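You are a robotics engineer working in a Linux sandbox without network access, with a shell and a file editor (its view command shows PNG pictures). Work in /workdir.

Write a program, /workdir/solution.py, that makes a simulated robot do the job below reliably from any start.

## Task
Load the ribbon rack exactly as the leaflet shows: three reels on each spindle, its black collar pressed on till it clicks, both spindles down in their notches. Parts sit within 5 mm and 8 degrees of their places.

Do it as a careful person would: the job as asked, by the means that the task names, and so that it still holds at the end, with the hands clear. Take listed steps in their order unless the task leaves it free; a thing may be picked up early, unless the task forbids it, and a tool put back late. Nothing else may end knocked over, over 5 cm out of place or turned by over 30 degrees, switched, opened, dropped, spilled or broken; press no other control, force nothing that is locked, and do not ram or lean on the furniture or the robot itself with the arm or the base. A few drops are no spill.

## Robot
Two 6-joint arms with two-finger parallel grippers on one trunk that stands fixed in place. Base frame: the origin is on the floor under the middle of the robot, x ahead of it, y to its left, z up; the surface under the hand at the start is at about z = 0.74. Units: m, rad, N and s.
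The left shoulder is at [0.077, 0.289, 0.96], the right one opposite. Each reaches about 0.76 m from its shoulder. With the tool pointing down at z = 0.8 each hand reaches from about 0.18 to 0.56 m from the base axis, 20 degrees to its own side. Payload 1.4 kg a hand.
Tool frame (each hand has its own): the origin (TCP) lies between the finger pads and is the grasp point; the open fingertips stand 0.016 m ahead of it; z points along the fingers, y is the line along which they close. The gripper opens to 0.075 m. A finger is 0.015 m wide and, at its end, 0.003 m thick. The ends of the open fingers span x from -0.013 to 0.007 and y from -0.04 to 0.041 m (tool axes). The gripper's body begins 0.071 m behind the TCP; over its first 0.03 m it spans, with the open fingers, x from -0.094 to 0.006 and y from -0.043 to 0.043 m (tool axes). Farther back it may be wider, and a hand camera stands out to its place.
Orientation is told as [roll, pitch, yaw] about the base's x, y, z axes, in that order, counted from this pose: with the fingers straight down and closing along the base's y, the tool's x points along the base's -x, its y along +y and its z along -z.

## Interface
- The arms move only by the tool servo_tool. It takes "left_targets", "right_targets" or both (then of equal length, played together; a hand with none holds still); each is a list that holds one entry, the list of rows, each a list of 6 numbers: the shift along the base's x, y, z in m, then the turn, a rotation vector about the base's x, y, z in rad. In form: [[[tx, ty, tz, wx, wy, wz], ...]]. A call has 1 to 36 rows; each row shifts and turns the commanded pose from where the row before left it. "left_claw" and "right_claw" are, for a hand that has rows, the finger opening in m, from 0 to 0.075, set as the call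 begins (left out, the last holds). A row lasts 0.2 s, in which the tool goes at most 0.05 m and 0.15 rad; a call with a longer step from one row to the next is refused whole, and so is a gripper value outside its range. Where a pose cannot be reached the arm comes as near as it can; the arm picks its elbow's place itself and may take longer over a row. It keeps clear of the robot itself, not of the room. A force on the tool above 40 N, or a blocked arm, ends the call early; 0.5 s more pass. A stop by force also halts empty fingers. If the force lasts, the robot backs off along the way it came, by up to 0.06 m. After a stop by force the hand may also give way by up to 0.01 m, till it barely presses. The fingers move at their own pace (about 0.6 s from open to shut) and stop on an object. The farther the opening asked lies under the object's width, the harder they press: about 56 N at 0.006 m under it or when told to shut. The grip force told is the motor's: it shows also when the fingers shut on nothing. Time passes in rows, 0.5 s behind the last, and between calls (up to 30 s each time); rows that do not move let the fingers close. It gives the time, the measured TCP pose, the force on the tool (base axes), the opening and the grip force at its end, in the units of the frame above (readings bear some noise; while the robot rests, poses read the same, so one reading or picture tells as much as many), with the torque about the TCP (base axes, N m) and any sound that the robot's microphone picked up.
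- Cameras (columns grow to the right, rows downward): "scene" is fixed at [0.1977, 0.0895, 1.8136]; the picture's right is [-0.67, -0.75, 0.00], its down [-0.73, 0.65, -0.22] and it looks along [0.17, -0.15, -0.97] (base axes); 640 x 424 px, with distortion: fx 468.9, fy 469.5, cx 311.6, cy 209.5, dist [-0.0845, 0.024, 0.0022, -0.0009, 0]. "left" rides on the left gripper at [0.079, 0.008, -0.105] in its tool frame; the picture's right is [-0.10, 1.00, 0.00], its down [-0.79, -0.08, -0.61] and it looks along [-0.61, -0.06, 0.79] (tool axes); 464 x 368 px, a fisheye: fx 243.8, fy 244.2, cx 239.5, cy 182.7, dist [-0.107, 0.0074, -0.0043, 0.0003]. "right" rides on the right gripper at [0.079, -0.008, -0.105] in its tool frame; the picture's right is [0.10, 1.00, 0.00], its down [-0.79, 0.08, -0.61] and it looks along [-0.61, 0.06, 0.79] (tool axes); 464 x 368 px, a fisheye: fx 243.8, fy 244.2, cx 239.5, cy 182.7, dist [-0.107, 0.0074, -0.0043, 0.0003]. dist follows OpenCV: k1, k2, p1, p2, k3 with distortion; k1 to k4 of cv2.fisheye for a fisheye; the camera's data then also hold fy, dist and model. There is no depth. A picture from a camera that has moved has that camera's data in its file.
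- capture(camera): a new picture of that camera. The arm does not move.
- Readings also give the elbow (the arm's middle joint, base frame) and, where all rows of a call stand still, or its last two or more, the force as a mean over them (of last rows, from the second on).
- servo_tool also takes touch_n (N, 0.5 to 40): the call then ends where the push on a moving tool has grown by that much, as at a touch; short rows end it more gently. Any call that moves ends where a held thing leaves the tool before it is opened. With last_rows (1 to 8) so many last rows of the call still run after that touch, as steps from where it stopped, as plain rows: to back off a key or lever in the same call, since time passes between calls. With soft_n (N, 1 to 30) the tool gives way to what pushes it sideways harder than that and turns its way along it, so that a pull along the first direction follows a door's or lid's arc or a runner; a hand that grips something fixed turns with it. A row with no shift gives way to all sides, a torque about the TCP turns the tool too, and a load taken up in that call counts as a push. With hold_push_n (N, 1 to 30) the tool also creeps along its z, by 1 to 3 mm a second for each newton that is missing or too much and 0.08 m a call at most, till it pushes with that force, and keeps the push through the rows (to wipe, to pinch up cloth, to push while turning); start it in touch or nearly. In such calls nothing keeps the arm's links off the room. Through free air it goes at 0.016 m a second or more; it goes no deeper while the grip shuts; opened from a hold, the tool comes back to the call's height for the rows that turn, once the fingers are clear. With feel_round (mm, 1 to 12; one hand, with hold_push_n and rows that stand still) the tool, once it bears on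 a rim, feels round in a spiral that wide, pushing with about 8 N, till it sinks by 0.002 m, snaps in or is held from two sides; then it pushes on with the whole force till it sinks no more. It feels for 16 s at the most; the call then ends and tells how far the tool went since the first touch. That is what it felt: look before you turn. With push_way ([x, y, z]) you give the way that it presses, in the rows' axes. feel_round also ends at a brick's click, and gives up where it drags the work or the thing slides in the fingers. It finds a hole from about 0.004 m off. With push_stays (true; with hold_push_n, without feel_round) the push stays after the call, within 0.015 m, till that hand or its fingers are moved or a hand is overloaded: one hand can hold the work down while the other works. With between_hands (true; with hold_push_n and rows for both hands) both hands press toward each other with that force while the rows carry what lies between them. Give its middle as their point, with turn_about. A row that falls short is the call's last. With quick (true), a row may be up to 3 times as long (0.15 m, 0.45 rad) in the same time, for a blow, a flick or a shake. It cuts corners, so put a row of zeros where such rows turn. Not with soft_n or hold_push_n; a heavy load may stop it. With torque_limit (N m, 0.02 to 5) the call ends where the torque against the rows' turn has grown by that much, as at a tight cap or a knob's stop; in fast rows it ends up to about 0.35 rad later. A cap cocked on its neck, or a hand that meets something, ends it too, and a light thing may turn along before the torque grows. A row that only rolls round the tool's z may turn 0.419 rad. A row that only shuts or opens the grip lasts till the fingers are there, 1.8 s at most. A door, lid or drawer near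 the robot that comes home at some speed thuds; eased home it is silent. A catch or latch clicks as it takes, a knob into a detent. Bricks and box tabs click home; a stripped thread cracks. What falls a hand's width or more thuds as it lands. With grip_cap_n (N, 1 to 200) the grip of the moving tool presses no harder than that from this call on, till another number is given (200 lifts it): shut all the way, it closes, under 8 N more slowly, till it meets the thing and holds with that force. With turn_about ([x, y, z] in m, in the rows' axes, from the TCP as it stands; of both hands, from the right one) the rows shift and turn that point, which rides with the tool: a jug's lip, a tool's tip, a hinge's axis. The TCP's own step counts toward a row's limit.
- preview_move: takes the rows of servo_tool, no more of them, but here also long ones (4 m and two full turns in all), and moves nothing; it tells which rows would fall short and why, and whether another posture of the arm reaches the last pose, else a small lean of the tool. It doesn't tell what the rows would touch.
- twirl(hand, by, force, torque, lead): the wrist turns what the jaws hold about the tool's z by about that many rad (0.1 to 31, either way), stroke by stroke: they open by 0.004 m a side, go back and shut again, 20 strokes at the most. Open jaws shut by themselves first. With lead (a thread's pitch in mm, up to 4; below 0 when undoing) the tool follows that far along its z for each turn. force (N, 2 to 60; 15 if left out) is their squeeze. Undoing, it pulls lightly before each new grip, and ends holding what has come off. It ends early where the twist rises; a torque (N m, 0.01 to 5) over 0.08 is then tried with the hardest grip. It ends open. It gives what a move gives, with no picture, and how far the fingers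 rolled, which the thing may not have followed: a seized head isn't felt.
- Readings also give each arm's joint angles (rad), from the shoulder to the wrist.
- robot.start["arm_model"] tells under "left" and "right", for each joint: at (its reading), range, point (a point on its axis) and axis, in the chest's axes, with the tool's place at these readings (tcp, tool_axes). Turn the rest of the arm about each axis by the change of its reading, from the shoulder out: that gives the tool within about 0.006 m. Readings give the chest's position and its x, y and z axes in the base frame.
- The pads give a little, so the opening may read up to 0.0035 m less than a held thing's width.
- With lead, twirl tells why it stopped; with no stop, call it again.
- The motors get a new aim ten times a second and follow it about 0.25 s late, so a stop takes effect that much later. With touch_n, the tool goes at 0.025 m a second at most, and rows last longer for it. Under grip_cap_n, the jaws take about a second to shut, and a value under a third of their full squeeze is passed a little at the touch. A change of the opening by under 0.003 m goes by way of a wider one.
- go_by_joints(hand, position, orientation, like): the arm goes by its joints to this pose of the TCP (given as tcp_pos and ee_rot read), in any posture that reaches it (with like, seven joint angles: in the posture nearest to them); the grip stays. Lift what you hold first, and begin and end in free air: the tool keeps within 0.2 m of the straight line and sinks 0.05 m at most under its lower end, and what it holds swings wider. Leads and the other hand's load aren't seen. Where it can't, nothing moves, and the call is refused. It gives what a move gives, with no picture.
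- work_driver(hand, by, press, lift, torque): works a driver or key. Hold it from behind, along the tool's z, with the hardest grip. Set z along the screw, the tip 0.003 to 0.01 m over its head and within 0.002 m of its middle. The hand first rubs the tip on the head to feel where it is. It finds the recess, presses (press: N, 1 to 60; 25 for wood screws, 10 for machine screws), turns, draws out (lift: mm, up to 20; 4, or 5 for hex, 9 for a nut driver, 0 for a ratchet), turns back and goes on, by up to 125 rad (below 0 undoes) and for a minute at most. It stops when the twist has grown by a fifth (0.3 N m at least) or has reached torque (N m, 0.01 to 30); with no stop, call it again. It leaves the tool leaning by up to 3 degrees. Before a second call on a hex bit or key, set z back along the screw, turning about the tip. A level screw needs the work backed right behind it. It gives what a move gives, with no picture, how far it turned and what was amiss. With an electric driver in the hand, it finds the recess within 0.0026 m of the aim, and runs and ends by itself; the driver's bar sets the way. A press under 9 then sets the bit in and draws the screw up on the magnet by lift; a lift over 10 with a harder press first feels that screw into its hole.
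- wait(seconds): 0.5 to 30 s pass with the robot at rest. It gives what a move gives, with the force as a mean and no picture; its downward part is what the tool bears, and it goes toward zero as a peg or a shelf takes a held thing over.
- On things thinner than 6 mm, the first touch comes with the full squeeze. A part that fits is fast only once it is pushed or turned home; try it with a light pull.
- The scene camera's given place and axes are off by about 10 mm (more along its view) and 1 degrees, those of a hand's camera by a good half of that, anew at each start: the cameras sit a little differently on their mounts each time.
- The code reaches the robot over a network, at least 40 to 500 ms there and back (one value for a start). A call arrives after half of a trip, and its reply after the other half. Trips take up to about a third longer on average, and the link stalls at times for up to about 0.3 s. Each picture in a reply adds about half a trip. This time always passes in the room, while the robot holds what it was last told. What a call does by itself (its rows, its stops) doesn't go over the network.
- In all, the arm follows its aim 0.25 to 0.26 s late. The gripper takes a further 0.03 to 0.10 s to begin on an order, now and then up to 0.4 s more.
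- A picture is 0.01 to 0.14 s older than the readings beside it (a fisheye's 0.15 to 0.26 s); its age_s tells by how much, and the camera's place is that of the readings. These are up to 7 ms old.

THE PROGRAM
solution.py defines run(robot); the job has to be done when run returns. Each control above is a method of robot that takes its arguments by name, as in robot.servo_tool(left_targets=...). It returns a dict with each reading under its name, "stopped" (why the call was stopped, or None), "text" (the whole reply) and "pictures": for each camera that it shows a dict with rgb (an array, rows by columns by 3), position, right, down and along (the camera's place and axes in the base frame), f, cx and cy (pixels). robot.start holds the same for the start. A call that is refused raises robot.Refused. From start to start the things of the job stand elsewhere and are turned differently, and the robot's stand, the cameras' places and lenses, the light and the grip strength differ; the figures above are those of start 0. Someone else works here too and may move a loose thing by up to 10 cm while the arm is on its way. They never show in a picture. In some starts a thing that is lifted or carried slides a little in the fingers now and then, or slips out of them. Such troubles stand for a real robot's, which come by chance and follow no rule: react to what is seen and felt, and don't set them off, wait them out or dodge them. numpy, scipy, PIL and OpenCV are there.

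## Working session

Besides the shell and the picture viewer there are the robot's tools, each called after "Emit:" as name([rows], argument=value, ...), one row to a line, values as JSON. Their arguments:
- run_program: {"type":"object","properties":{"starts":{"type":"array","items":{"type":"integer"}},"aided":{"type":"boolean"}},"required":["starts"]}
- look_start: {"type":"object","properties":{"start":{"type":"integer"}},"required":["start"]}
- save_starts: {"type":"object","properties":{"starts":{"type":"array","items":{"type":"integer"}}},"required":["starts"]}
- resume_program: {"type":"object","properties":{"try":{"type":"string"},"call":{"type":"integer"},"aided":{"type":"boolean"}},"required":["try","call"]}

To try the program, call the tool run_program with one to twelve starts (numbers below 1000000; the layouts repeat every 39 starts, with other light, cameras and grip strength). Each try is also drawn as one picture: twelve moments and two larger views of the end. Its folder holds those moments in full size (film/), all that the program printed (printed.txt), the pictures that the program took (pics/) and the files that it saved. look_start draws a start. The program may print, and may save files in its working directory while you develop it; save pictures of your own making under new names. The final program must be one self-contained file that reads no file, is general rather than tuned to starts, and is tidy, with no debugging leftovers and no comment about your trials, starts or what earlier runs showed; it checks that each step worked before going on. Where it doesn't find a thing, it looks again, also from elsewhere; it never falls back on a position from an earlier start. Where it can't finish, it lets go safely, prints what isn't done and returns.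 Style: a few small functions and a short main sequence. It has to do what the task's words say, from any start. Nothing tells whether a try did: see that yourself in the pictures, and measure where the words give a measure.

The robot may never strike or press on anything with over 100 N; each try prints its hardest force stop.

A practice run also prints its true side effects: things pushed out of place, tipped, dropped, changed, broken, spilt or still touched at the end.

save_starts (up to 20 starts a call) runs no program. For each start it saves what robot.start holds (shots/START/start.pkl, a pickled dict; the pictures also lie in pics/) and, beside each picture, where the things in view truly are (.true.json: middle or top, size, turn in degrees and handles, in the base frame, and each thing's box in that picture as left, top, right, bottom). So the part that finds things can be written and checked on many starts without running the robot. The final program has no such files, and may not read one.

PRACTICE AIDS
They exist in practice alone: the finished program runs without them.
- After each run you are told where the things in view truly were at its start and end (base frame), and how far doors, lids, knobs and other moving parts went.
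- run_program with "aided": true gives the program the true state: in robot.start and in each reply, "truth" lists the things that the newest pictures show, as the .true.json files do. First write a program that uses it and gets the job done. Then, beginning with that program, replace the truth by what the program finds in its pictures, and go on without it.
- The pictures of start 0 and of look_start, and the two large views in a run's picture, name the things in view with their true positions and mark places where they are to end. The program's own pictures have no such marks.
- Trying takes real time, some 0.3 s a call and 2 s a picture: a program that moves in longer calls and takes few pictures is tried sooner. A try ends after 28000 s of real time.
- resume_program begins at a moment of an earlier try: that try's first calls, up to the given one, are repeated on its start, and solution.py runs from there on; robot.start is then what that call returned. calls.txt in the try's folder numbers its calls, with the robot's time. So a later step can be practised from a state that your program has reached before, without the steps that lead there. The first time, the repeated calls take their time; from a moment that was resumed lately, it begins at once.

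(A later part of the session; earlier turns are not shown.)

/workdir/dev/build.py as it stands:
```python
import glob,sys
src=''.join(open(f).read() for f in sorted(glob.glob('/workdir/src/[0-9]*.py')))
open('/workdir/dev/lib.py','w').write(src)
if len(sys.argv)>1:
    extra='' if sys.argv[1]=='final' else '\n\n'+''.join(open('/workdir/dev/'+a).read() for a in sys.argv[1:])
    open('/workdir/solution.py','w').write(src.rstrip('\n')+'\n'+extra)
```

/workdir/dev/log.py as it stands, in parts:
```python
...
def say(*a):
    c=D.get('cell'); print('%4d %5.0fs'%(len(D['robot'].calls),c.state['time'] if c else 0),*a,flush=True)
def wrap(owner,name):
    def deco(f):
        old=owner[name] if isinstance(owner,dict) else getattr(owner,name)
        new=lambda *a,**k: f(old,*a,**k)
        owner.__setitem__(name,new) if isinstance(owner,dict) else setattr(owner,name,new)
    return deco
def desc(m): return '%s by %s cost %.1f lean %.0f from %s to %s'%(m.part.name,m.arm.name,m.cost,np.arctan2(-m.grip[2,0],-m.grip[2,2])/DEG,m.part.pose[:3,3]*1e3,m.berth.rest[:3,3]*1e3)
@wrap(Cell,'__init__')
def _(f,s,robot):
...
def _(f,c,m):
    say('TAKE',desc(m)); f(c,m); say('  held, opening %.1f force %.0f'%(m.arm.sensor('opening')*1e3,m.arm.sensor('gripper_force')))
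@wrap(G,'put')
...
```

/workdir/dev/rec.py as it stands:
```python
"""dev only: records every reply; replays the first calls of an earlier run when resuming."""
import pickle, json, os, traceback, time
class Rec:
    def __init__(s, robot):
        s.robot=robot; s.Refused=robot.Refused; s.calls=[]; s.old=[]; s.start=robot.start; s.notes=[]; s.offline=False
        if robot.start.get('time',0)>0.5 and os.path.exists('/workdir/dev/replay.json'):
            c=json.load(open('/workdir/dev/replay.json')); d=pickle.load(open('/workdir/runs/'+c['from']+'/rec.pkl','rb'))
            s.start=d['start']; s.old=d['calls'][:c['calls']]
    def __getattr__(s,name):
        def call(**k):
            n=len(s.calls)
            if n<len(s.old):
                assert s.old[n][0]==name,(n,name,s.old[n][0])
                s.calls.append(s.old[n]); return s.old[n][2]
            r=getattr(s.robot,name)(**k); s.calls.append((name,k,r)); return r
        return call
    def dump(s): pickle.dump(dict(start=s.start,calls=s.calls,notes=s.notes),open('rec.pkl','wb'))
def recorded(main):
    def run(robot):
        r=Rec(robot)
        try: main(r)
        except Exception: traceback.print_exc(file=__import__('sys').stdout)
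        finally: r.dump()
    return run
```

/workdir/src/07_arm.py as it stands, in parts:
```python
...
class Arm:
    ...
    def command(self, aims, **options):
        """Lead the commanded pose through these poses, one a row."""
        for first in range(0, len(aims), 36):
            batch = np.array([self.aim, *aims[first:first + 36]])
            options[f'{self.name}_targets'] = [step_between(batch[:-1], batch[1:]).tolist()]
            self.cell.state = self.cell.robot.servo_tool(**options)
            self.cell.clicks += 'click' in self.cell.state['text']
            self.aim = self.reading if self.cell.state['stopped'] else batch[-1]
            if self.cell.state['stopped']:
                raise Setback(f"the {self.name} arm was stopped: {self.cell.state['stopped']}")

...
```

View /workdir/view/m.png

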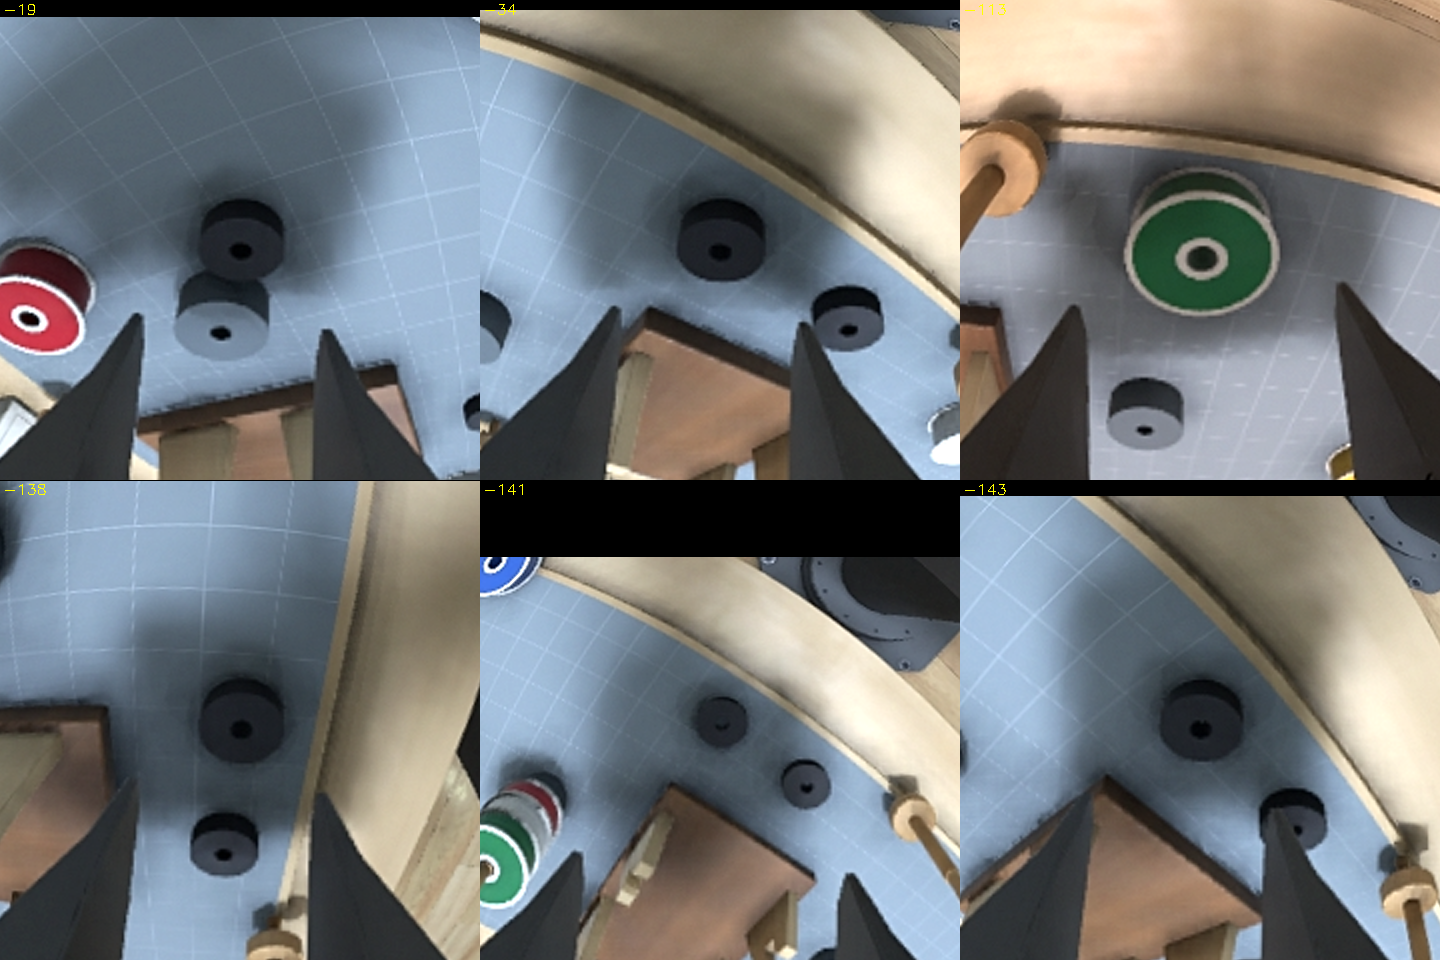

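```bash
cd /workdir && sed -i "s/self.cell.clicks += 'click' in self.cell.state\['text'\]/self.cell.clicks += any(word in str(self.cell.state.get('heard')) for word in ('click', 'snap'))/" src/07_arm.py && grep -n "clicks +=" src/07_arm.py
cat >> dev/log.py <<'E'
E
python3 - <<'E'
s=open('/workdir/dev/log.py').read()
s=s.replace("""    say('TAKE',desc(m)); f(c,m);""","""    D['robot'].snaps[len(D['robot'].calls)]=snapshot(c); say('TAKE',desc(m)); f(c,m);""")
s=s.replace("""@wrap(Cell,'__init__')""","""import copy
def snapshot(c):
    part=lambda p:(p.name,p.pose,[q.name for q in p.load])
    return copy.deepcopy(dict(board=c.board,furniture=c.furniture,loose=[part(p) for p in c.loose],spindles=[part(p) for p in c.spindles],clicks=c.clicks,
        state={k:v for k,v in c.state.items() if k!='pictures'},arms=[{k:v for k,v in vars(a).items() if k not in('cell','held','portraits')} for a in c.arms]))
@wrap(Cell,'__init__')""")
open('/workdir/dev/log.py','w').write(s)
s=open('/workdir/dev/rec.py').read()
s=s.replace("s.notes=[];","s.notes=[]; s.snaps={};").replace("notes=s.notes)","notes=s.notes,snaps=s.snaps)")
open('/workdir/dev/rec.py','w').write(s)
E
echo '{"from":"014_start0","calls":154}' > dev/replay.json; echo 6 > dev/maxset.txt; python3 dev/build.py log.py; sed -n 152,157p runs/014_start0/calls.txt | cut -c1-150
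```

```text
156:            self.cell.clicks += any(word in str(self.cell.state.get('heard')) for word in ('click', 'snap'))
152 261.2 s servo_tool
153 262.6 s servo_tool
154 264.3 s servo_tool
155 265.9 s servo_tool
156 267.4 s servo_tool
157 269.1 s servo_tool
```

Emit:
resume_program(try="014_start0", call=154, aided=true)

```text
start 0: the program ran to its end; ended at 649 s after 240 calls; force stops 0; side effects: none; picture: runs/015_start0/film.png
truly, at the start (base frame, m): wooden spindle middle [0.572, -0.164, 0.813], turned -146.0 degrees; red ribbon reel middle [0.511, -0.248, 0.76], turned -153.0 degrees; white ribbon reel middle [0.349, 0.089, 0.76], turned -21.0 degrees; green ribbon reel middle [0.435, 0.333, 0.751], turned 128.0 degrees; wooden spindle middle [0.296, 0.01, 0.813], turned -131.0 degrees; blue ribbon reel middle [0.295, -0.322, 0.76], turned -165.0 degrees; yellow ribbon reel middle [0.486, 0.22, 0.76], turned -112.0 degrees; pink ribbon reel middle [0.6, -0.339, 0.758], turned -66.0 degrees; black collar middle [0.328, -0.055, 0.755], turned -161.0 degrees; black collar middle [0.415, -0.233, 0.755], turned -88.0 degrees; ribbon rack middle [0.46, -0.065, 0.796], turned -90.0 degrees; ribbon project board middle [0.44, -0.065, 0.754], turned -90.0 degrees
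truly, at the end (base frame, m): wooden spindle middle [0.42, -0.064, 0.805], turned 0.0 degrees; red ribbon reel middle [0.42, -0.041, 0.804], turned 0.0 degrees; white ribbon reel middle [0.42, -0.065, 0.804], turned -180.0 degrees; green ribbon reel middle [0.42, -0.087, 0.804], turned -180.0 degrees; wooden spindle middle [0.441, -0.2, 0.814], turned -178.0 degrees; blue ribbon reel middle [0.44, -0.2, 0.791], turned -122.0 degrees; yellow ribbon reel middle [0.441, -0.201, 0.813], turned 137.0 degrees; pink ribbon reel middle [0.502, -0.314, 0.76], turned -72.0 degrees; black collar middle [0.328, -0.055, 0.755], turned -161.0 degrees; black collar middle [0.42, -0.105, 0.805], turned 0.0 degrees; ribbon rack middle [0.46, -0.065, 0.796], turned -90.0 degrees; ribbon project board middle [0.44, -0.065, 0.754], turned -90.0 degrees; ribbon leaflet middle [0.737, 0.032, 0.873], turned -94.0 degrees
1.8 -3. ] axis [ 0.5 -0.1 57.3] turned 0.5
Setback: the pink part is not where it was.
 390   643s RECOVER 6
 390   643s SEEK pink
 391   645s      travel r [ -61.2 -157.1  198. ] lag [0.7 2.8 2. ] F [9.  3.5 3. ] 
 392   645s   look r  799/1035 [-0.2  1.1 -0.6 -0.1  0.1  0.1]
 392   645s     fit pink 0 0.11 at [ 156.4 -273.9   -0.8] moved [0.2 0.  0.2] axis [17.6 -0.2 54.5] turned 2.7
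 392   645s     fit pink 0 0.31 at [  -8.7 -139.   199.3] moved [ 3.6  2.2 -4.9] axis [18.3  4.6 54.1] turned 1.5
 392   645s     fit pink 0 0.96 at [  63.7 -250.7   -3.5] moved [ 0.9  3.3 -3.5] axis [ 1.   0.1 57.3] turned 1.0
 392   645s TAKE pink by right cost 0.5 lean 10 from [  63.7 -250.7   -3.5] to [   0.  -135.    74.9]
 393   649s      travel r [  57.1 -253.8   77.9] lag [-0.9  3.2 -2.8] F [ 0.  -0.3  2. ] 
 394   649s   look r  452/557 [-0.   0.5 -0.   0.1  0.  -0. ]
 394   649s     fit pink 0 0.95 at [  60.5 -249.8    1.1] moved [-3.2  1.   4.6] axis [ 0.6  0.2 57.3] turned 0.4
 394   649s     fit pink 0 0.95 at [  60.3 -249.8    1.5] moved [-3.4  1.   5. ] axis [ 0.7  0.3 57.3] turned 0.3
 394   649s     fit pink 0 0.06 at [ 159.1 -274.7    1. ] moved [ 2.9 -0.7  2. ] axis [17.8  0.3 54.5] turned 2.9
 394   649s     fit pink 0 0.95 at [  60.3 -249.8    1.5] moved [-6.6  3.3  1.5] axis [ 0.7  0.2 57.3] turned 0.7
Setback: the pink part is not where it was.
 394   649s RECOVER 7
Traceback (most recent call last):
  File "/workdir/dev/rec.py", line 21, in run
    try: main(r)
         ~~~~^^^
  File "solution.py", line 1414, in run
    fill_and_lay(cell, names, notch)
    ~~~~~~~~~~~~^^^^^^^^^^^^^^^^^^^^
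  File "solution.py", line 1403, in fill_and_lay
    bring(cell, part, spindle_berth(socket, spindle, part))
    ~~~~~^^^^^^^^^^^^^^^^^^^^^^^^^^^^^^^^^^^^^^^^^^^^^^^^^^
  File "solution.py", line 1384, in bring
    persist(cell, [*cell.loose, part], lambda: None if is_home(cell, part, berth) else next_move(cell, part, berth))
    ~~~~~~~^^^^^^^^^^^^^^^^^^^^^^^^^^^^^^^^^^^^^^^^^^^^^^^^^^^^^^^^^^^^^^^^^^^^^^^^^^^^^^^^^^^^^^^^^^^^^^^^^^^^^^^^^
  File "solution.py", line 1367, in persist
    recover(cell)
    ~~~~~~~^^^^^^
  File "solution.py", line 1431, in <lambda>
    new=lambda *a,**k: f(old,*a,**k)
                       ~^^^^^^^^^^^^
  File "solution.py", line 1482, in _
    if D['n']>int(open('/workdir/dev/maxset.txt').read()): raise KeyError('dev limit')
                                                           ^^^^^^^^^^^^^^^^^^^^^^^^^^^
KeyError: 'dev limit'
```

```bash
cd /workdir && awk '$1>=154' runs/015_start0/printed.txt | cut -c1-170 | grep -v "^Set" | sed -n 1,75p
```

```text
 154   264s      bear_down r [  -0.3 -136.6   98.5] lag [-6.1 -1.6 -9.8] F [3.  1.1 4.5] {'heard': 'snap'}
 155   292s      glide r [  -3.7 -137.6  119.6] lag [ 0.5  0.2 -0.5] F [1.7 0.4 0. ] 
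 156   293s      grip r [  -3.2 -138.   120.5] lag [ 0.   0.6 -1.4] F [-2.7 -0.4  0. ] 
 157   294s      glide r [  -8.8 -139.8  171.4] lag [1.  0.7 3.9] F [-0.4  0.3 -1.3] 
 158   294s   look r  852/1120 [ 0.1 -0.1  0.1  0.   0.  -0.1]
 158   294s     fit collar 0 0.74 at [   1.2 -135.4   98.2] moved [ 1.1 -0.4 -0.2] axis [-0.5  0.3 57.3] turned 0.6
 158   294s TAKE spindle by right cost 1.0 lean -40 from [   0.3 -135.6    0.8] to [-20.   64.2  55.5]
 160   305s      travel r [   0.3 -152.   125.1] lag [-0.4  1.  -3.2] F [-1.  -0.1  1.3] 
 161   305s   look r  653/842 [-1.1 -1.3 -1.5  0.   0.3  0.3]
 161   305s     fit spindle 4 0.75 at [  -2.1 -136.8    2.4] moved [-0.7 -0.8  1.6] axis [ 1.3  0.4 57.3] turned 1.6
 162   307s      glide r [   0.4 -141.6   93.7] lag [-0.8  1.9 -3.1] F [-8.9  1.4  1.9] 
 163   308s      nudge r [ -1.    8.6 -21.9] [   0.9 -133.3   71.5] lag [-2.3  2.2 -2.7] F [ 0.4 -1.7  3. ] 
 164   310s      grip r [   0.6 -134.5   70.5] lag [-2.   3.4 -1.7] F [-2.4  1.3  1.7] 
 165   311s      glide r [  -2.  -137.1   38.3] lag [0.3 0.2 4.1] F [-0.9  0.4 -1.4] 
 165   311s   held, opening 52.0 force 44
 165   311s PUT spindle [-20.   64.2  55.5]
 167   320s      travel r [-19.9  60.6 108.6] lag [0.7 3.6 0.4] F [-0.6  0.3  0.9] 
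 168   320s   look r  491/617 [ 0.8 -0.2  0.  -0.1  0.1 -0. ]
 168   320s     hold spindle True 0.71 best 0.71 [-0.7  0.2  2.7 -0.7  1.7 -0.6] foot [-19.4  62.8 105.2]
 169   322s      glide r [-20.8  62.4  96. ] lag [1.2 1.7 0.8] F [ 0.2 -0.5  0.4] 
 170   323s      nudge r [ 0.7  1.2 -8.4] [-19.4  64.   88.3] lag [0.5 1.4 0.2] F [-0.7 -0.8  1.7] 
 170   323s   rim at [-20.   64.2  84.5]
 171   325s      nudge r [-0.3  0.1 -9.6] [-19.5  63.8  77.5] lag [0.6 1.8 1.4] F [ 0.  -1.   0.9] 
 171   325s   RIM spindle right 84 True calls 1
 172   326s      nudge r [-0.1  0.3 -1.9] [-19.8  64.2  77.2] lag [0.7 1.7 0. ] F [-0.9 -0.5 -0.4] 
 172   326s   rim at [-20.   64.2  72.5]
 173   327s      nudge r [  0.1   0.  -10.4] [-20.2  63.7  66.4] lag [1.4 2.2 0.5] F [ 0.6 -0.9  1. ] 
 173   327s   RIM spindle right 73 True calls 1
 174   328s      nudge r [  0.4   0.3 -11.6] [-19.6  64.6  55.6] lag [ 1.1  1.7 -0.3] F [ 1.9 -0.6  2.8] 
 175   329s      glide r [-19.8  -8.2  55. ] lag [0.3 2.1 0.6] F [ 2.3  0.9 -1.3] 
 176   330s      grip r [-19.3  -7.4  55.1] lag [-0.3  1.3  0.5] F [ 0.8  0.7 -0.7] 
 177   332s      glide r [-26.4 -31.4 100.8] lag [1.9 0.2 3.6] F [-4.9 -1.1 -1.3] 
 178   332s   look r  415/584 [-0.6 -0.5  0.   0.1  0.   0. ]
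 178   332s     fit spindle 4 0.56 at [-21.8  66.3  59.3] moved [-0.6  2.2  0.9] axis [  1.1 -57.2  -2.6] turned 2.9
 178   332s     fit collar 0 0.29 at [-224.  -21.   -6.] moved [-5.1 -3.1  3. ] axis [-1.  -0.5 57.3] turned 1.1
 178   332s     fit collar 0 0.17 at [-246.6   -2.8  -10.3] moved [-4.5 -6.8 -1.3] axis [ 0.8 -0.2 57.3] turned 0.9
 178   332s TAKE spindle by right cost 0.0 lean 10 from [-143.9   75.4   -0.4] to [   0.  -135.     1.5]
 179   339s      travel r [-149.1   66.3  136.4] lag [ 1.3  2.8 -2.3] F [-1.8 -1.7  0.1] 
 180   339s   look r  535/718 [-0.4  0.5  0.3 -0.2 -0.1  0.1]
 180   339s     fit spindle 0 0.76 at [-144.5   74.7    0.4] moved [-0.3 -0.8  0.8] axis [ 0.1  0.  57.3] turned 0.3
 181   341s      glide r [-147.5   70.6  103. ] lag [ 0.9  0.3 -2.9] F [3.2 2.4 1.3] 
 182   343s      nudge r [  1.8   1.8 -22.9] [-144.8   72.3   81.2] lag [ 0.   0.5 -4.1] F [1.3 1.7 1. ] 
 183   345s      grip r [-144.4   71.5   78.3] lag [-0.3  1.3 -1.3] F [3.6 6.  1.9] 
 184   346s      glide r [-145.    71.6   37.9] lag [1.4 1.7 2.4] F [-0.8 -0.1 -5.8] 
 184   346s   held, opening 9.0 force 39
 184   346s PUT spindle [   0.  -135.     1.5]
 185   350s      travel r [   1.5 -135.7   48.4] lag [-1.2  0.7 -4.4] F [4.4 1.3 2.4] 
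 186   350s   look r  871/1117 [-0.  -0.8 -0.4  0.3 -0.  -0.2]
 186   350s     hold spindle True 0.78 best 0.78 [-0.6  0.1 -0.7  0.5 -0.1 -0.1] foot [   2.1 -136.4   48.8]
 187   352s      glide r [   1.4 -136.5   42.7] lag [-1.   1.5 -3.9] F [ 0.  -0.2  1.9] 
 188   353s      nudge r [ -1.    1.1 -19.7] [   1.1 -136.    22.6] lag [-1.6  2.1 -3.4] F [-1.8 -0.7  1.5] 
 188   353s   rim at [   0. -135.   19.]
 189   354s      nudge r [-0.8  0.7 -0.6] [   0.3 -135.2   21.5] lag [-1.6  2.  -2.9] F [ 1.2 -0.6  0.4] 
 190   355s      nudge r [-0.2  0.1 -7.5] [   0.1 -135.5   17.6] lag [-1.5  2.4 -6.6] F [-0.4  0.2  2.3] 
 191   357s      nudge r [0.  0.  7.5] [  -2.1 -135.5   19.5] lag [ 0.1  2.2 -0.9] F [1.8 0.3 1.6] 
 192   358s      nudge r [1.4 0.4 0. ] [  -2.1 -135.3   19.4] lag [ 1.6  2.4 -0.8] F [-3.2  0.   0.8] 
 193   359s      nudge r [1.4 0.2 0. ] [   0.2 -134.4   20.4] lag [ 1.   1.9 -1.8] F [-2.5 -0.7  0.3] 
 194   360s      nudge r [-0.2 -0.4 -6.4] [   0.4 -134.3   17.5] lag [ 0.5  1.3 -5.3] F [ 0.8 -0.2  2.4] 
 195   362s      nudge r [0.  0.  6.4] [   2.  -134.4   20.6] lag [-1.   1.6 -2. ] F [1.7 0.1 0.6] 
 196   363s      nudge r [-1.7 -0.4  0. ] [  -1.  -135.1   18.3] lag [0.  1.7 0.3] F [3.1 0.9 0.3] 
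 197   364s      nudge r [ 0.4  0.1 -4.3] [   0.1 -135.1   17.1] lag [-0.5  1.9 -2.8] F [ 0.2 -0.1  1.8] 
 198   366s      nudge r [0.  0.  4.3] [  -0.7 -135.    18.7] lag [ 0.2  1.7 -0.1] F [1.2 0.8 0.8] 
 199   367s      nudge r [ 0.8 -0.3  0. ] [  -0.3 -135.8   18.7] lag [ 0.6  2.2 -0.1] F [-2.4  0.1 -0.2] 
 200   368s      nudge r [ 0.5  0.2 -4.7] [   1.  -134.7   17.8] lag [-0.   1.5 -3.9] F [-2.2 -0.8  0.7] 
 201   370s      nudge r [0.  0.  4.7] [   1.4 -134.8   19.7] lag [-0.4  1.6 -1.1] F [3.9 0.5 2.3] 
 202   371s      nudge r [-1.   0.4  0. ] [  -0.2 -134.5   19. ] lag [-0.1  1.6 -0.4] F [1.5 0.3 0.7] 
 203   372s      nudge r [ 0.1  0.2 -5. ] [  -0.3 -134.6   17. ] lag [ 0.3  1.9 -3.4] F [-0.3 -0.8  0.4] 
 203   372s   RIM spindle right 19 True calls 15
 204   374s      nudge r [  0.2  -0.3 -15.5] [  -0.2 -134.1    0.9] lag [ 0.5  1.2 -2.8] F [-5.4 -3.4  0. ] 
 205   375s      glide r [  -2.8 -136.1   78.7] lag [-0.5  1.1 -0.6] F [ 0.4  0.8 -1. ] 
 206   376s      grip r [  -2.9 -136.1   78.6] lag [-0.4  1.1 -0.5] F [-0.6 -0.8 -0.8] 
 207   378s      glide r [  -7.3 -138.2  130.5] lag [-0.2  0.7  2.9] F [-0.7  0.3 -0.3] 
 208   378s   look r  900/1101 [-0.3  1.1  0.  -0.1 -0.   0.1]
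 208   378s     fit spindle 0 0.71 at [   0.6 -134.8    0.2] moved [ 0.8  0.3 -1.3] axis [ 0.2  0.1 57.3] turned 0.2
 208   378s TAKE blue by right cost 0.1 lean 10 from [-145.7 -255.9    0.6] to [   0.  -135.    30.9]
```

```bash
cd /workdir && awk '$1>=180 || /^Setback/' runs/015_start0/printed.txt | cut -c1-170 | grep -E "TAKE|PUT|RIM|Setback|SEEK|RECOVER|hold |held" | sed -n 4,80p
```

```text
 184   346s   held, opening 9.0 force 39
 184   346s PUT spindle [   0.  -135.     1.5]
 186   350s     hold spindle True 0.78 best 0.78 [-0.6  0.1 -0.7  0.5 -0.1 -0.1] foot [   2.1 -136.4   48.8]
 203   372s   RIM spindle right 19 True calls 15
 208   378s TAKE blue by right cost 0.1 lean 10 from [-145.7 -255.9    0.6] to [   0.  -135.    30.9]
 214   389s   held, opening 51.6 force 42
 214   389s PUT blue [   0.  -135.    30.9]
 216   393s     hold blue True 0.84 best 0.84 [ 0.6 -0.   0.3 -0.1 -0.9  0. ] foot [   0.8 -139.   153.5]
 220   398s   RIM blue right 128 True calls 2
 223   402s   RIM blue right 99 True calls 1
 229   408s TAKE yellow by left cost 1.7 lean 10 from [ 45.4 284.8   0.1] to [-113.7   88.1    0. ]
 237   424s   held, opening 51.8 force 42
 237   424s PUT yellow [-113.7   88.1    0. ]
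 239   428s     hold yellow True 0.91 best 0.91 [-1.   0.  -0.6  0.2 -0.7 -0. ] foot [-112.6   85.5   37.5]
 246   436s TAKE yellow by right cost 0.2 lean 10 from [-114.5   87.4    1.2] to [   0.  -135.    52.9]
 253   453s   held, opening 53.1 force 42
 253   453s PUT yellow [   0.  -135.    52.9]
 255   459s     hold yellow True 0.80 best 0.80 [-1.   0.  -0.1 -0.3 -0.8  0. ] foot [  -1.  -134.4  151.7]
 258   463s   RIM yellow right 128 True calls 1
 261   467s   RIM yellow right 99 True calls 2
 267   474s TAKE pink by right cost 0.0 lean 10 from [ 118.3 -256.2    0.4] to [   0.  -135.    74.9]
Setback: the pink part is not where it was.
 269   478s RECOVER 4
 270   480s TAKE pink by right cost 0.9 lean 30 from [ 155.  -273.5    0.4] to [   0.  -135.    74.9]
 276   489s   held, opening 52.7 force 44
 276   489s PUT pink [   0.  -135.    74.9]
 278   493s     hold pink True 0.61 best 0.67 [ 1.2 -0.4 -2.8  0.3 -1.5 -0.1] foot [  -3.9 -136.6  154.7]
 310   536s   RIM pink right 128 False calls 30
 312   538s     hold pink True 0.57 best 0.64 [ 3.6  0.3 -4.5  0.2  1.7 -0.1] foot [  -5.5 -137.4  146.9]
 350   588s   RIM pink right 128 False calls 36
 352   590s     hold pink True 0.54 best 0.57 [-0.8 -0.1  0.9  0.1 -0.  -0.1] foot [   1.6 -136.1  144.5]
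 386   638s   RIM pink right 128 False calls 32
Setback: the pink part does not go down.
 387   639s RECOVER 5
 388   640s TAKE pink by right cost 0.0 lean 10 from [   1.6 -136.1  144.5] to [   0.  -135.    74.9]
Setback: the pink part is not where it was.
 390   643s RECOVER 6
 390   643s SEEK pink
 392   645s TAKE pink by right cost 0.5 lean 10 from [  63.7 -250.7   -3.5] to [   0.  -135.    74.9]
Setback: the pink part is not where it was.
 394   649s RECOVER 7
```

View /workdir/runs/015_start0/film.png

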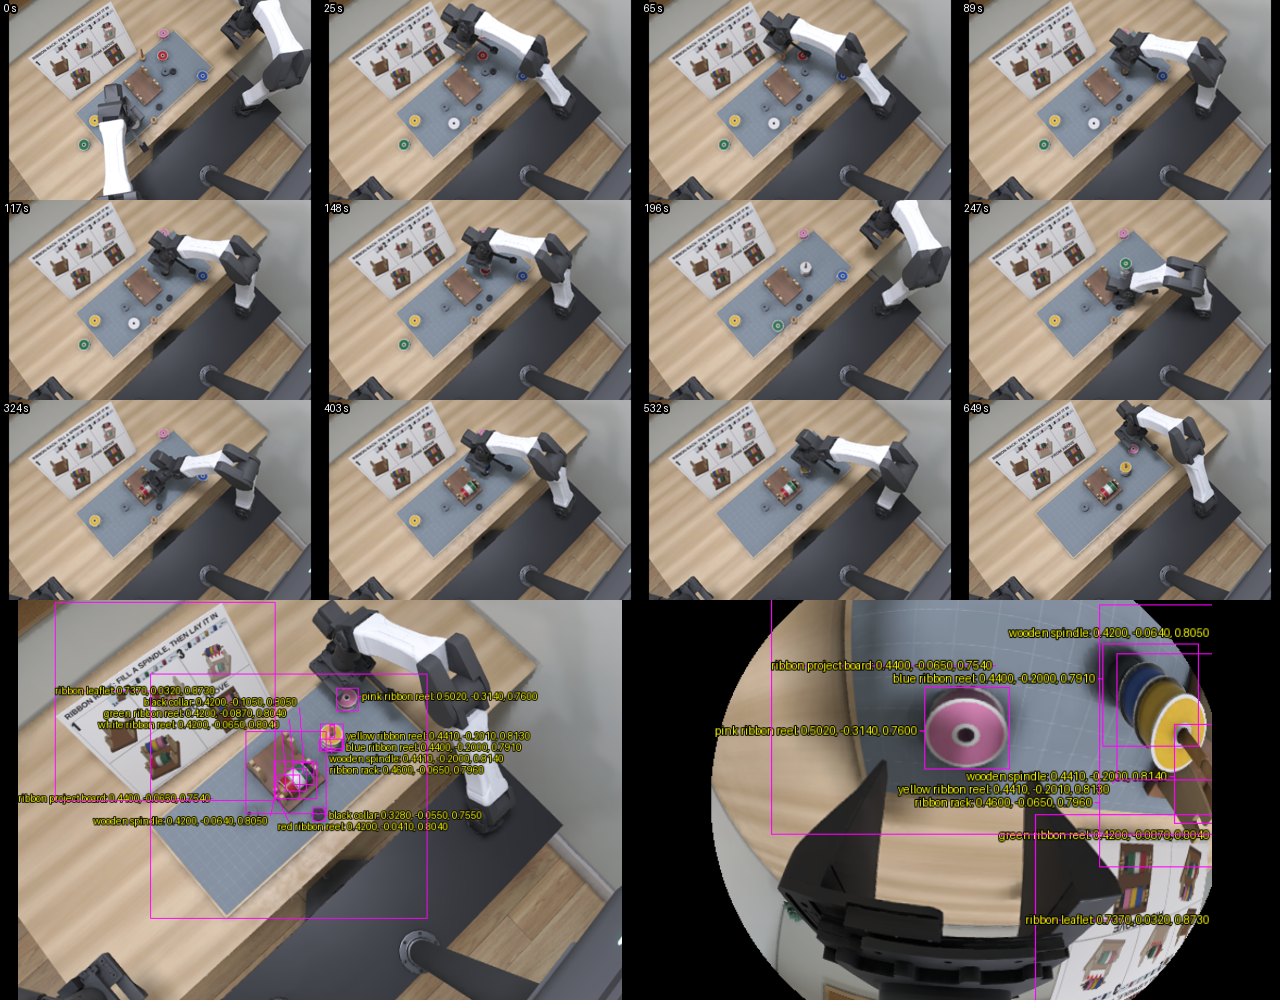

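```bash
cd /workdir && python3 dev/ov.py 15 3 80 278 -278 312 -312 352 255 && awk '$1>=270 && $1<=312' runs/015_start0/printed.txt | cut -c1-150
```

```text
 270   480s      glide r [ 101.3 -256.7   84.7] lag [2.1 1.1 5.3] F [11.8  0.  -1.3] 
 270   480s TAKE pink by right cost 0.9 lean 30 from [ 155.  -273.5    0.4] to [   0.  -135.    74.9]
 271   482s      travel r [ 142.8 -274.8   75.4] lag [ 1.   1.3 -1.4] F [-3.9  0.2  0.6] 
 272   482s   look r  298/322 [-0.5  1.  -0.6  0.   0.1  0.1]
 272   482s     fit pink 0 0.95 at [ 156.7 -273.9   -1.2] moved [ 1.8 -0.5 -1.6] axis [15.1 -0.2 55.3] turned 0.9
 273   484s      glide r [ 149.7 -275.1   40. ] lag [ 0.9  1.1 -2.2] F [-9.5  0.8 -0.5] 
 274   486s      nudge r [  3.5   1.1 -22.1] [ 151.9 -275.2   17.6] lag [ 2.3  2.3 -1.9] F [-9.2  0.5  0.7] 
 275   487s      grip r [ 153.4 -274.4   17.4] lag [ 0.8  1.6 -1.7] F [15.8 -1.5 -0.8] 
 276   489s      glide r [ 151.3 -275.8   25.3] lag [ 5.   1.3 13.4] F [-2.2  0.1 -2.3] 
 276   489s   held, opening 52.7 force 44
 276   489s PUT pink [   0.  -135.    74.9]
 277   493s      travel r [  -2.7 -135.3  152.3] lag [2.6 0.1 1.1] F [2.1 1.  1.1] 
 278   493s   look r  727/930 [ 0.7 -0.3  0.4 -0.1 -0.1 -0. ]
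 278   493s     hold pink True 0.61 best 0.67 [ 1.2 -0.4 -2.8  0.3 -1.5 -0.1] foot [  -3.9 -136.6  154.7]
 278   493s     fit spindle 2 0.77 at [  -0.3 -135.2    1.2] moved [-0.9 -0.4  1. ] axis [ 0.2  0.1 57.3] turned 0.0
 279   496s      glide r [  -4.1 -137.2  143.3] lag [4.1 2.1 1.4] F [-2.4 -0.1 -1.4] 
 280   497s      nudge r [  2.9   1.6 -10.8] [   2.8 -135.5  135.6] lag [ 0.2  2.2 -1.6] F [4.4 2.7 1.7] 
 280   497s   rim at [   0.  -134.9  128.5]
 281   498s      nudge r [-1.9  0.4 -4.1] [   0.9 -135.6  131.2] lag [ 0.2  2.6 -1.3] F [1.  0.5 1.3] 
 282   499s      nudge r [-0.6  0.4 -7.7] [   6.1 -133.4  131. ] lag [-5.4  1.1 -8.5] F [1.  0.2 2.8] 
 283   501s      nudge r [0.  0.  7.7] [   0.9 -134.5  131.8] lag [-0.5  2.  -1.9] F [-0.2  0.3  0.7] 
 284   502s      nudge r [-0.6 -0.3 -8.3] [   7.6 -133.   131. ] lag [-7.4  0.6 -9.1] F [ 0.1 -1.2  3.2] 
 285   504s      nudge r [0.  0.  8.3] [   0.  -134.5  130.5] lag [-0.2  1.6 -0.6] F [ 0.7 -0.5  0.5] 
 286   506s      nudge r [-0.3 -0.3 -7. ] [   6.6 -133.1  130.9] lag [-6.9  0.3 -7.7] F [ 2.2 -0.3  2.7] 
 287   507s      nudge r [0. 0. 7.] [  -0.4 -134.5  130.5] lag [-0.1  1.3 -0.6] F [0.8 0.  1.6] 
 288   508s      nudge r [ 0.6 -0.7  0. ] [   0.  -135.7  130.8] lag [ 0.1  1.8 -0.9] F [1.1 0.5 0.4] 
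 289   510s      nudge r [ 0.3  0.2 -7.3] [   5.8 -133.4  130.7] lag [-5.2 -0.  -7.8] F [-0.2  0.   3.2] 
 290   511s      nudge r [0.  0.  7.3] [   0.8 -136.1  130.3] lag [-0.4  2.4 -0.4] F [-3.8  0.6  1.5] 
 291   512s      nudge r [-0.5  1.3  0. ] [   0.1 -134.7  130.6] lag [-0.3  2.3 -0.7] F [ 0.9 -0.2  0.3] 
 292   514s      nudge r [-0.1  0.4 -7.1] [   6.1 -132.8  130.8] lag [-6.1  1.1 -7.7] F [ 1.7 -0.4  2.8] 
 293   516s      nudge r [0.  0.  7.1] [  -0.2 -134.5  130.3] lag [-0.   2.5 -0.5] F [ 1.2 -1.1  1.5] 
 294   516s      nudge r [-0.3 -0.8  0. ] [  -0.4 -135.3  130.5] lag [-0.1  2.5 -0.7] F [2.6 0.5 0.4] 
 295   518s      nudge r [-0.1 -0.2 -7. ] [   6.5 -132.9  131. ] lag [-6.8  0.3 -7.9] F [0.7 0.2 3.9] 
 296   520s      nudge r [0. 0. 7.] [  -0.8 -135.6  130.3] lag [ 0.2  2.5 -0.4] F [2.6 0.5 2. ] 
 297   520s      nudge r [1.3 0.5 0. ] [  -0.6 -134.9  130.2] lag [ 1.2  2.3 -0.3] F [-5.2 -2.  -0.4] 
 298   522s      nudge r [ 1.1 -0.   0. ] [   0.4 -135.2  130.5] lag [ 1.4  2.7 -0.6] F [-7.1 -1.1 -1. ] 
 299   523s      nudge r [ 0.4  0.2 -7. ] [   6.6 -133.4  130.4] lag [-4.2  1.4 -7.3] F [ 1.5 -0.2  3.3] 
 300   525s      nudge r [0. 0. 7.] [   2.7 -134.6  132. ] lag [-0.5  2.3 -2.1] F [1.  0.2 0.9] 
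 301   526s      nudge r [-2.5  0.2 -0.5] [   1.4 -133.9  130.5] lag [-1.7  1.9 -1.1] F [1.2 0.1 0.3] 
 302   526s      nudge r [-1.5 -0.2  0. ] [   0.4 -134.5  130.4] lag [-2.2  2.3 -1. ] F [3.9 1.  1.1] 
 303   527s      nudge r [-0.9  0.2  0. ] [   0.4 -134.5  130.3] lag [-3.   2.5 -0.9] F [ 2.  -0.1  0.6] 
 304   529s      nudge r [-0.9  0.2 -6.8] [   5.5 -133.1  130.2] lag [-8.7  1.6 -7.4] F [0.8 0.  4.3] 
 305   530s      nudge r [0.  0.  6.8] [  -3.3 -135.2  129.7] lag [-0.3  3.2 -0.3] F [0.7 0.8 0.5] 
 306   532s      nudge r [ 2.4 -0.7  0. ] [  -2.8 -135.9  128.2] lag [1.7 3.2 1.1] F [-1.4  0.1 -0.1] 
 307   532s      nudge r [ 2.1 -0.2  0. ] [  -1.7 -136.3  127.6] lag [2.7 3.5 1.7] F [-1.8 -0.7 -1. ] 
 308   533s      nudge r [1.3 0.1 0. ] [   0.5 -135.3  127.8] lag [1.8 2.7 1.5] F [-2.   0.1 -1. ] 
 309   535s      nudge r [-0.2 -0.6 -4.3] [   2.  -135.6  126.9] lag [ 0.1  2.5 -1.8] F [-1.9  0.3  0.6] 
 310   536s      nudge r [0.  0.  4.3] [   2.2 -135.2  130.3] lag [-0.1  2.1 -0.9] F [3.8 1.5 1.4] 
 310   536s   RIM pink right 128 False calls 30
 311   538s      glide r [  -0.  -136.7  144.8] lag [2.2 1.4 5.3] F [-1.9  0.4 -2.1] 
 312   538s   look r  735/939 [ 0.1  0.5 -0.2  0.  -0.   0.1]
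 312   538s     hold pink True 0.57 best 0.64 [ 3.6  0.3 -4.5  0.2  1.7 -0.1] foot [  -5.5 -137.4  146.9]
 312   538s     fit spindle 2 0.74 at [  -1.3 -135.7    2. ] moved [-1.5 -0.7  1.8] axis [ 0.6  0.3 57.3] turned 0.4
```

View /workdir/view/m.png

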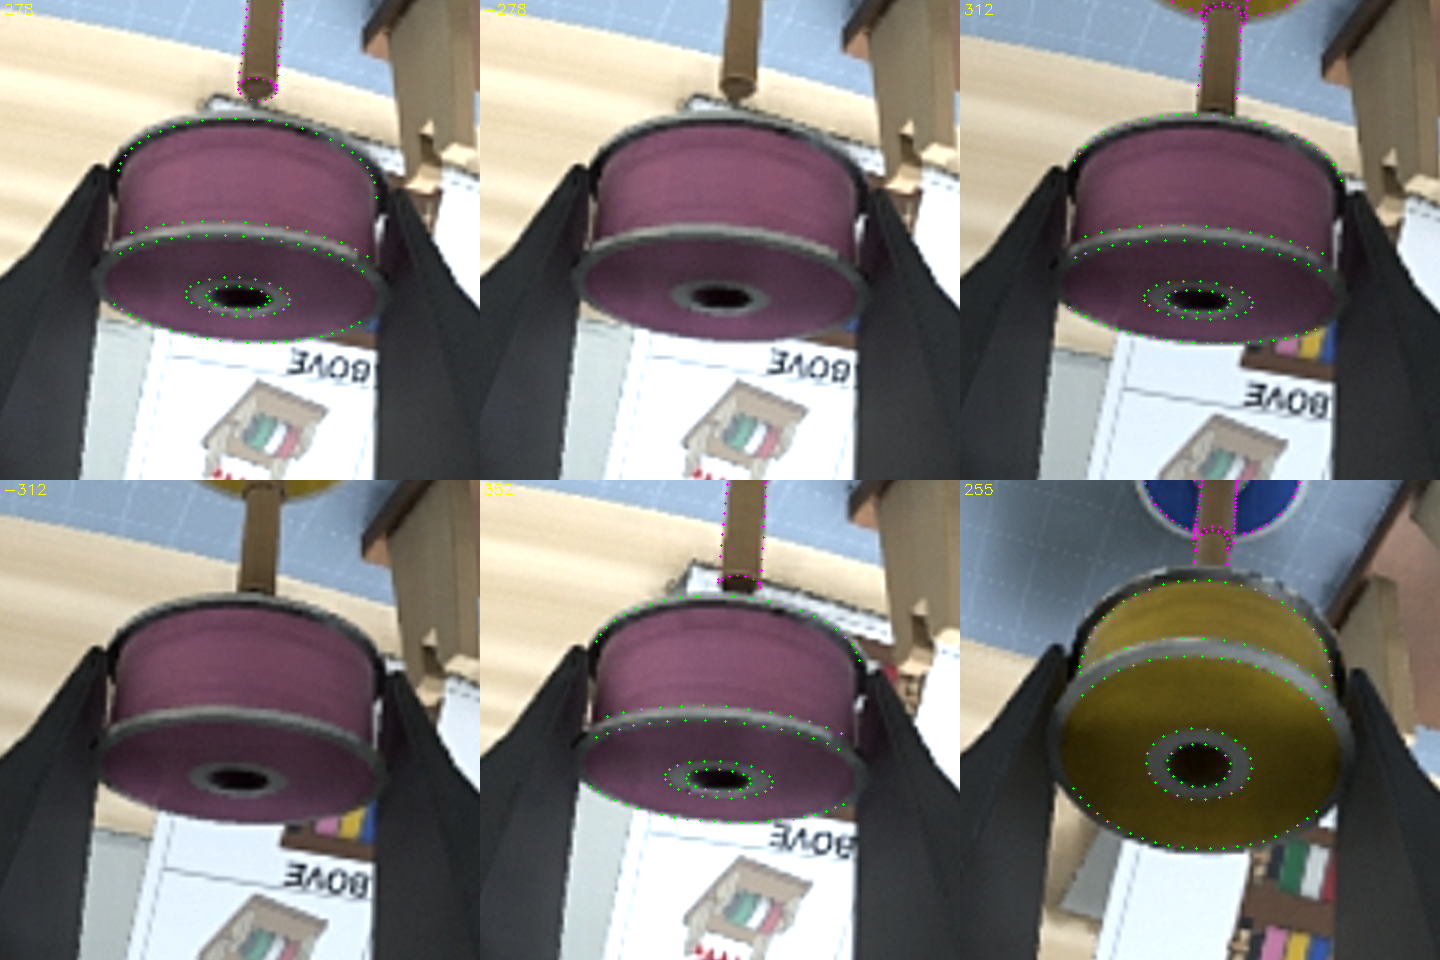

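```bash
cd /workdir && cat dev/t_find.py dev/dry.py dev/common.py | head -220
```

```text
import sys,pickle,os,time; sys.path.insert(0,'/workdir/dev')
import lib
from lib import *
np.set_printoptions(precision=2,suppress=True,linewidth=200)
names=sys.argv[1].split(',')
for s in eval(sys.argv[2]):
    f='/workdir/shots/%d/views.pkl'%s
    if not os.path.exists(f): continue
    r=pickle.load(open(f,'rb')); V=[v for n,v in r['views'].items()]
    for v in V: v.tints=tints(v)
    for name in names:
        lib.LOG.clear(); t=time.time(); p=Part(name,np.eye(4)); find_part(V,p,[]); t=time.time()-t
        T=np.array([c for n,c,_,_ in r['parts'] if n==name])
        print(s,name,'%.1fs'%t,'vis',[''.join(n[0] for n,v in r['views'].items() if v.sees(c[None],RACK)[0]) for c in T],' | '.join('%.2f %.2f %3.0f'%(a,b,1e3*norm(T-apply(f,p.height/2*Z)).min()) for a,b,f in lib.LOG))
"""kinematic dry run with perfect sight"""
import sys; sys.path.insert(0,'/workdir/dev')
from t_plan import *
import lib
class Fake:
    Refused=RuntimeError
    def __init__(s): s.rows=0; s.calls=0; s.minslack=9
    def servo_tool(s,**k):
        c=s.cell; st=dict(c.state); st['stopped']=None; st['text']=''; s.calls+=1
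        for a in c.arms:
            if a.name+'_targets' in k:
                rows=np.array(k[a.name+'_targets'][0]); assert len(rows)<=36
                if norm(rows[:,:3]).max()>.05 or norm(rows[:,3:]).max()>.15: raise RuntimeError('row too long %s %s'%(norm(rows[:,:3]).max(),norm(rows[:,3:]).max()))
                T=a.reading
                for r in rows:
                    T=moved(T,r); s.minslack=min(s.minslack,leeway(joint_angles(a.side,T)))
                s.rows+=len(rows)
                st[a.name+'_tcp_pos']=T[:3,3]; st[a.name+'_ee_rot']=Rotation.from_matrix((T@inverse(DOWN))[:3,:3]).as_euler('xyz')
                if a.name+'_claw' in k: st[a.name+'_opening']=k[a.name+'_claw'] or s.width
        return st
def dry(s):
    r=Fake(); c=r.cell=truth_cell(s,r); out=[]; t=time.time()
    lib.Cell.__new__=lambda cls,*a: c
    lib.Cell.__init__=lambda *a: None
    lib.Cell.survey=lambda c: out.append('views %d'%sum(len(c.inspect(p)) for p in OUTLOOKS))
    lib.Cell.confirm=lambda *a: None
    lib.Arm.look=lambda *a,**k: None
    lib.Part.measure=lambda p,v,so,g,*a,**k: (g,1)
    def bd(a,f): c.clicks+=1
    lib.Arm.bear_down=bd
    def tk(cell,m): r.width=style_of(m.part).width; out.append(desc(m)); take(cell,m)
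    lib.take=tk
    seen=[]
    def pr(x):
        if x not in seen: seen.append(x); out.append('**'+x)
    lib.print=pr
    lib.run(r)
    print(s,' '.join(out),'| calls %d sim %.0fs slack %.2f cpu %.0fs'%(r.calls,r.rows*.2+r.calls*.7,r.minslack,time.time()-t),flush=True)
    lib.Cell.__new__=lambda cls,*a: object.__new__(cls)
for s in eval(sys.argv[1]):
    if os.path.exists('/workdir/shots/%d/views.pkl'%s): dry(s)
import pickle, json, numpy as np, cv2
def load(s):
    d=pickle.load(open(f'/workdir/shots/{s}/start.pkl','rb'))
    things={}
    T=[]
    for c in ('scene','left','right'):
        for t in json.load(open(f'/workdir/shots/{s}/pics/000_{c}.true.json'))['things']:
            key=(t['name'],tuple(t['centre']))
            if key not in things: things[key]=t; T.append(t)
    return d,T
def save(name,rgb): cv2.imwrite('/workdir/view/'+name,rgb[...,::-1])
```

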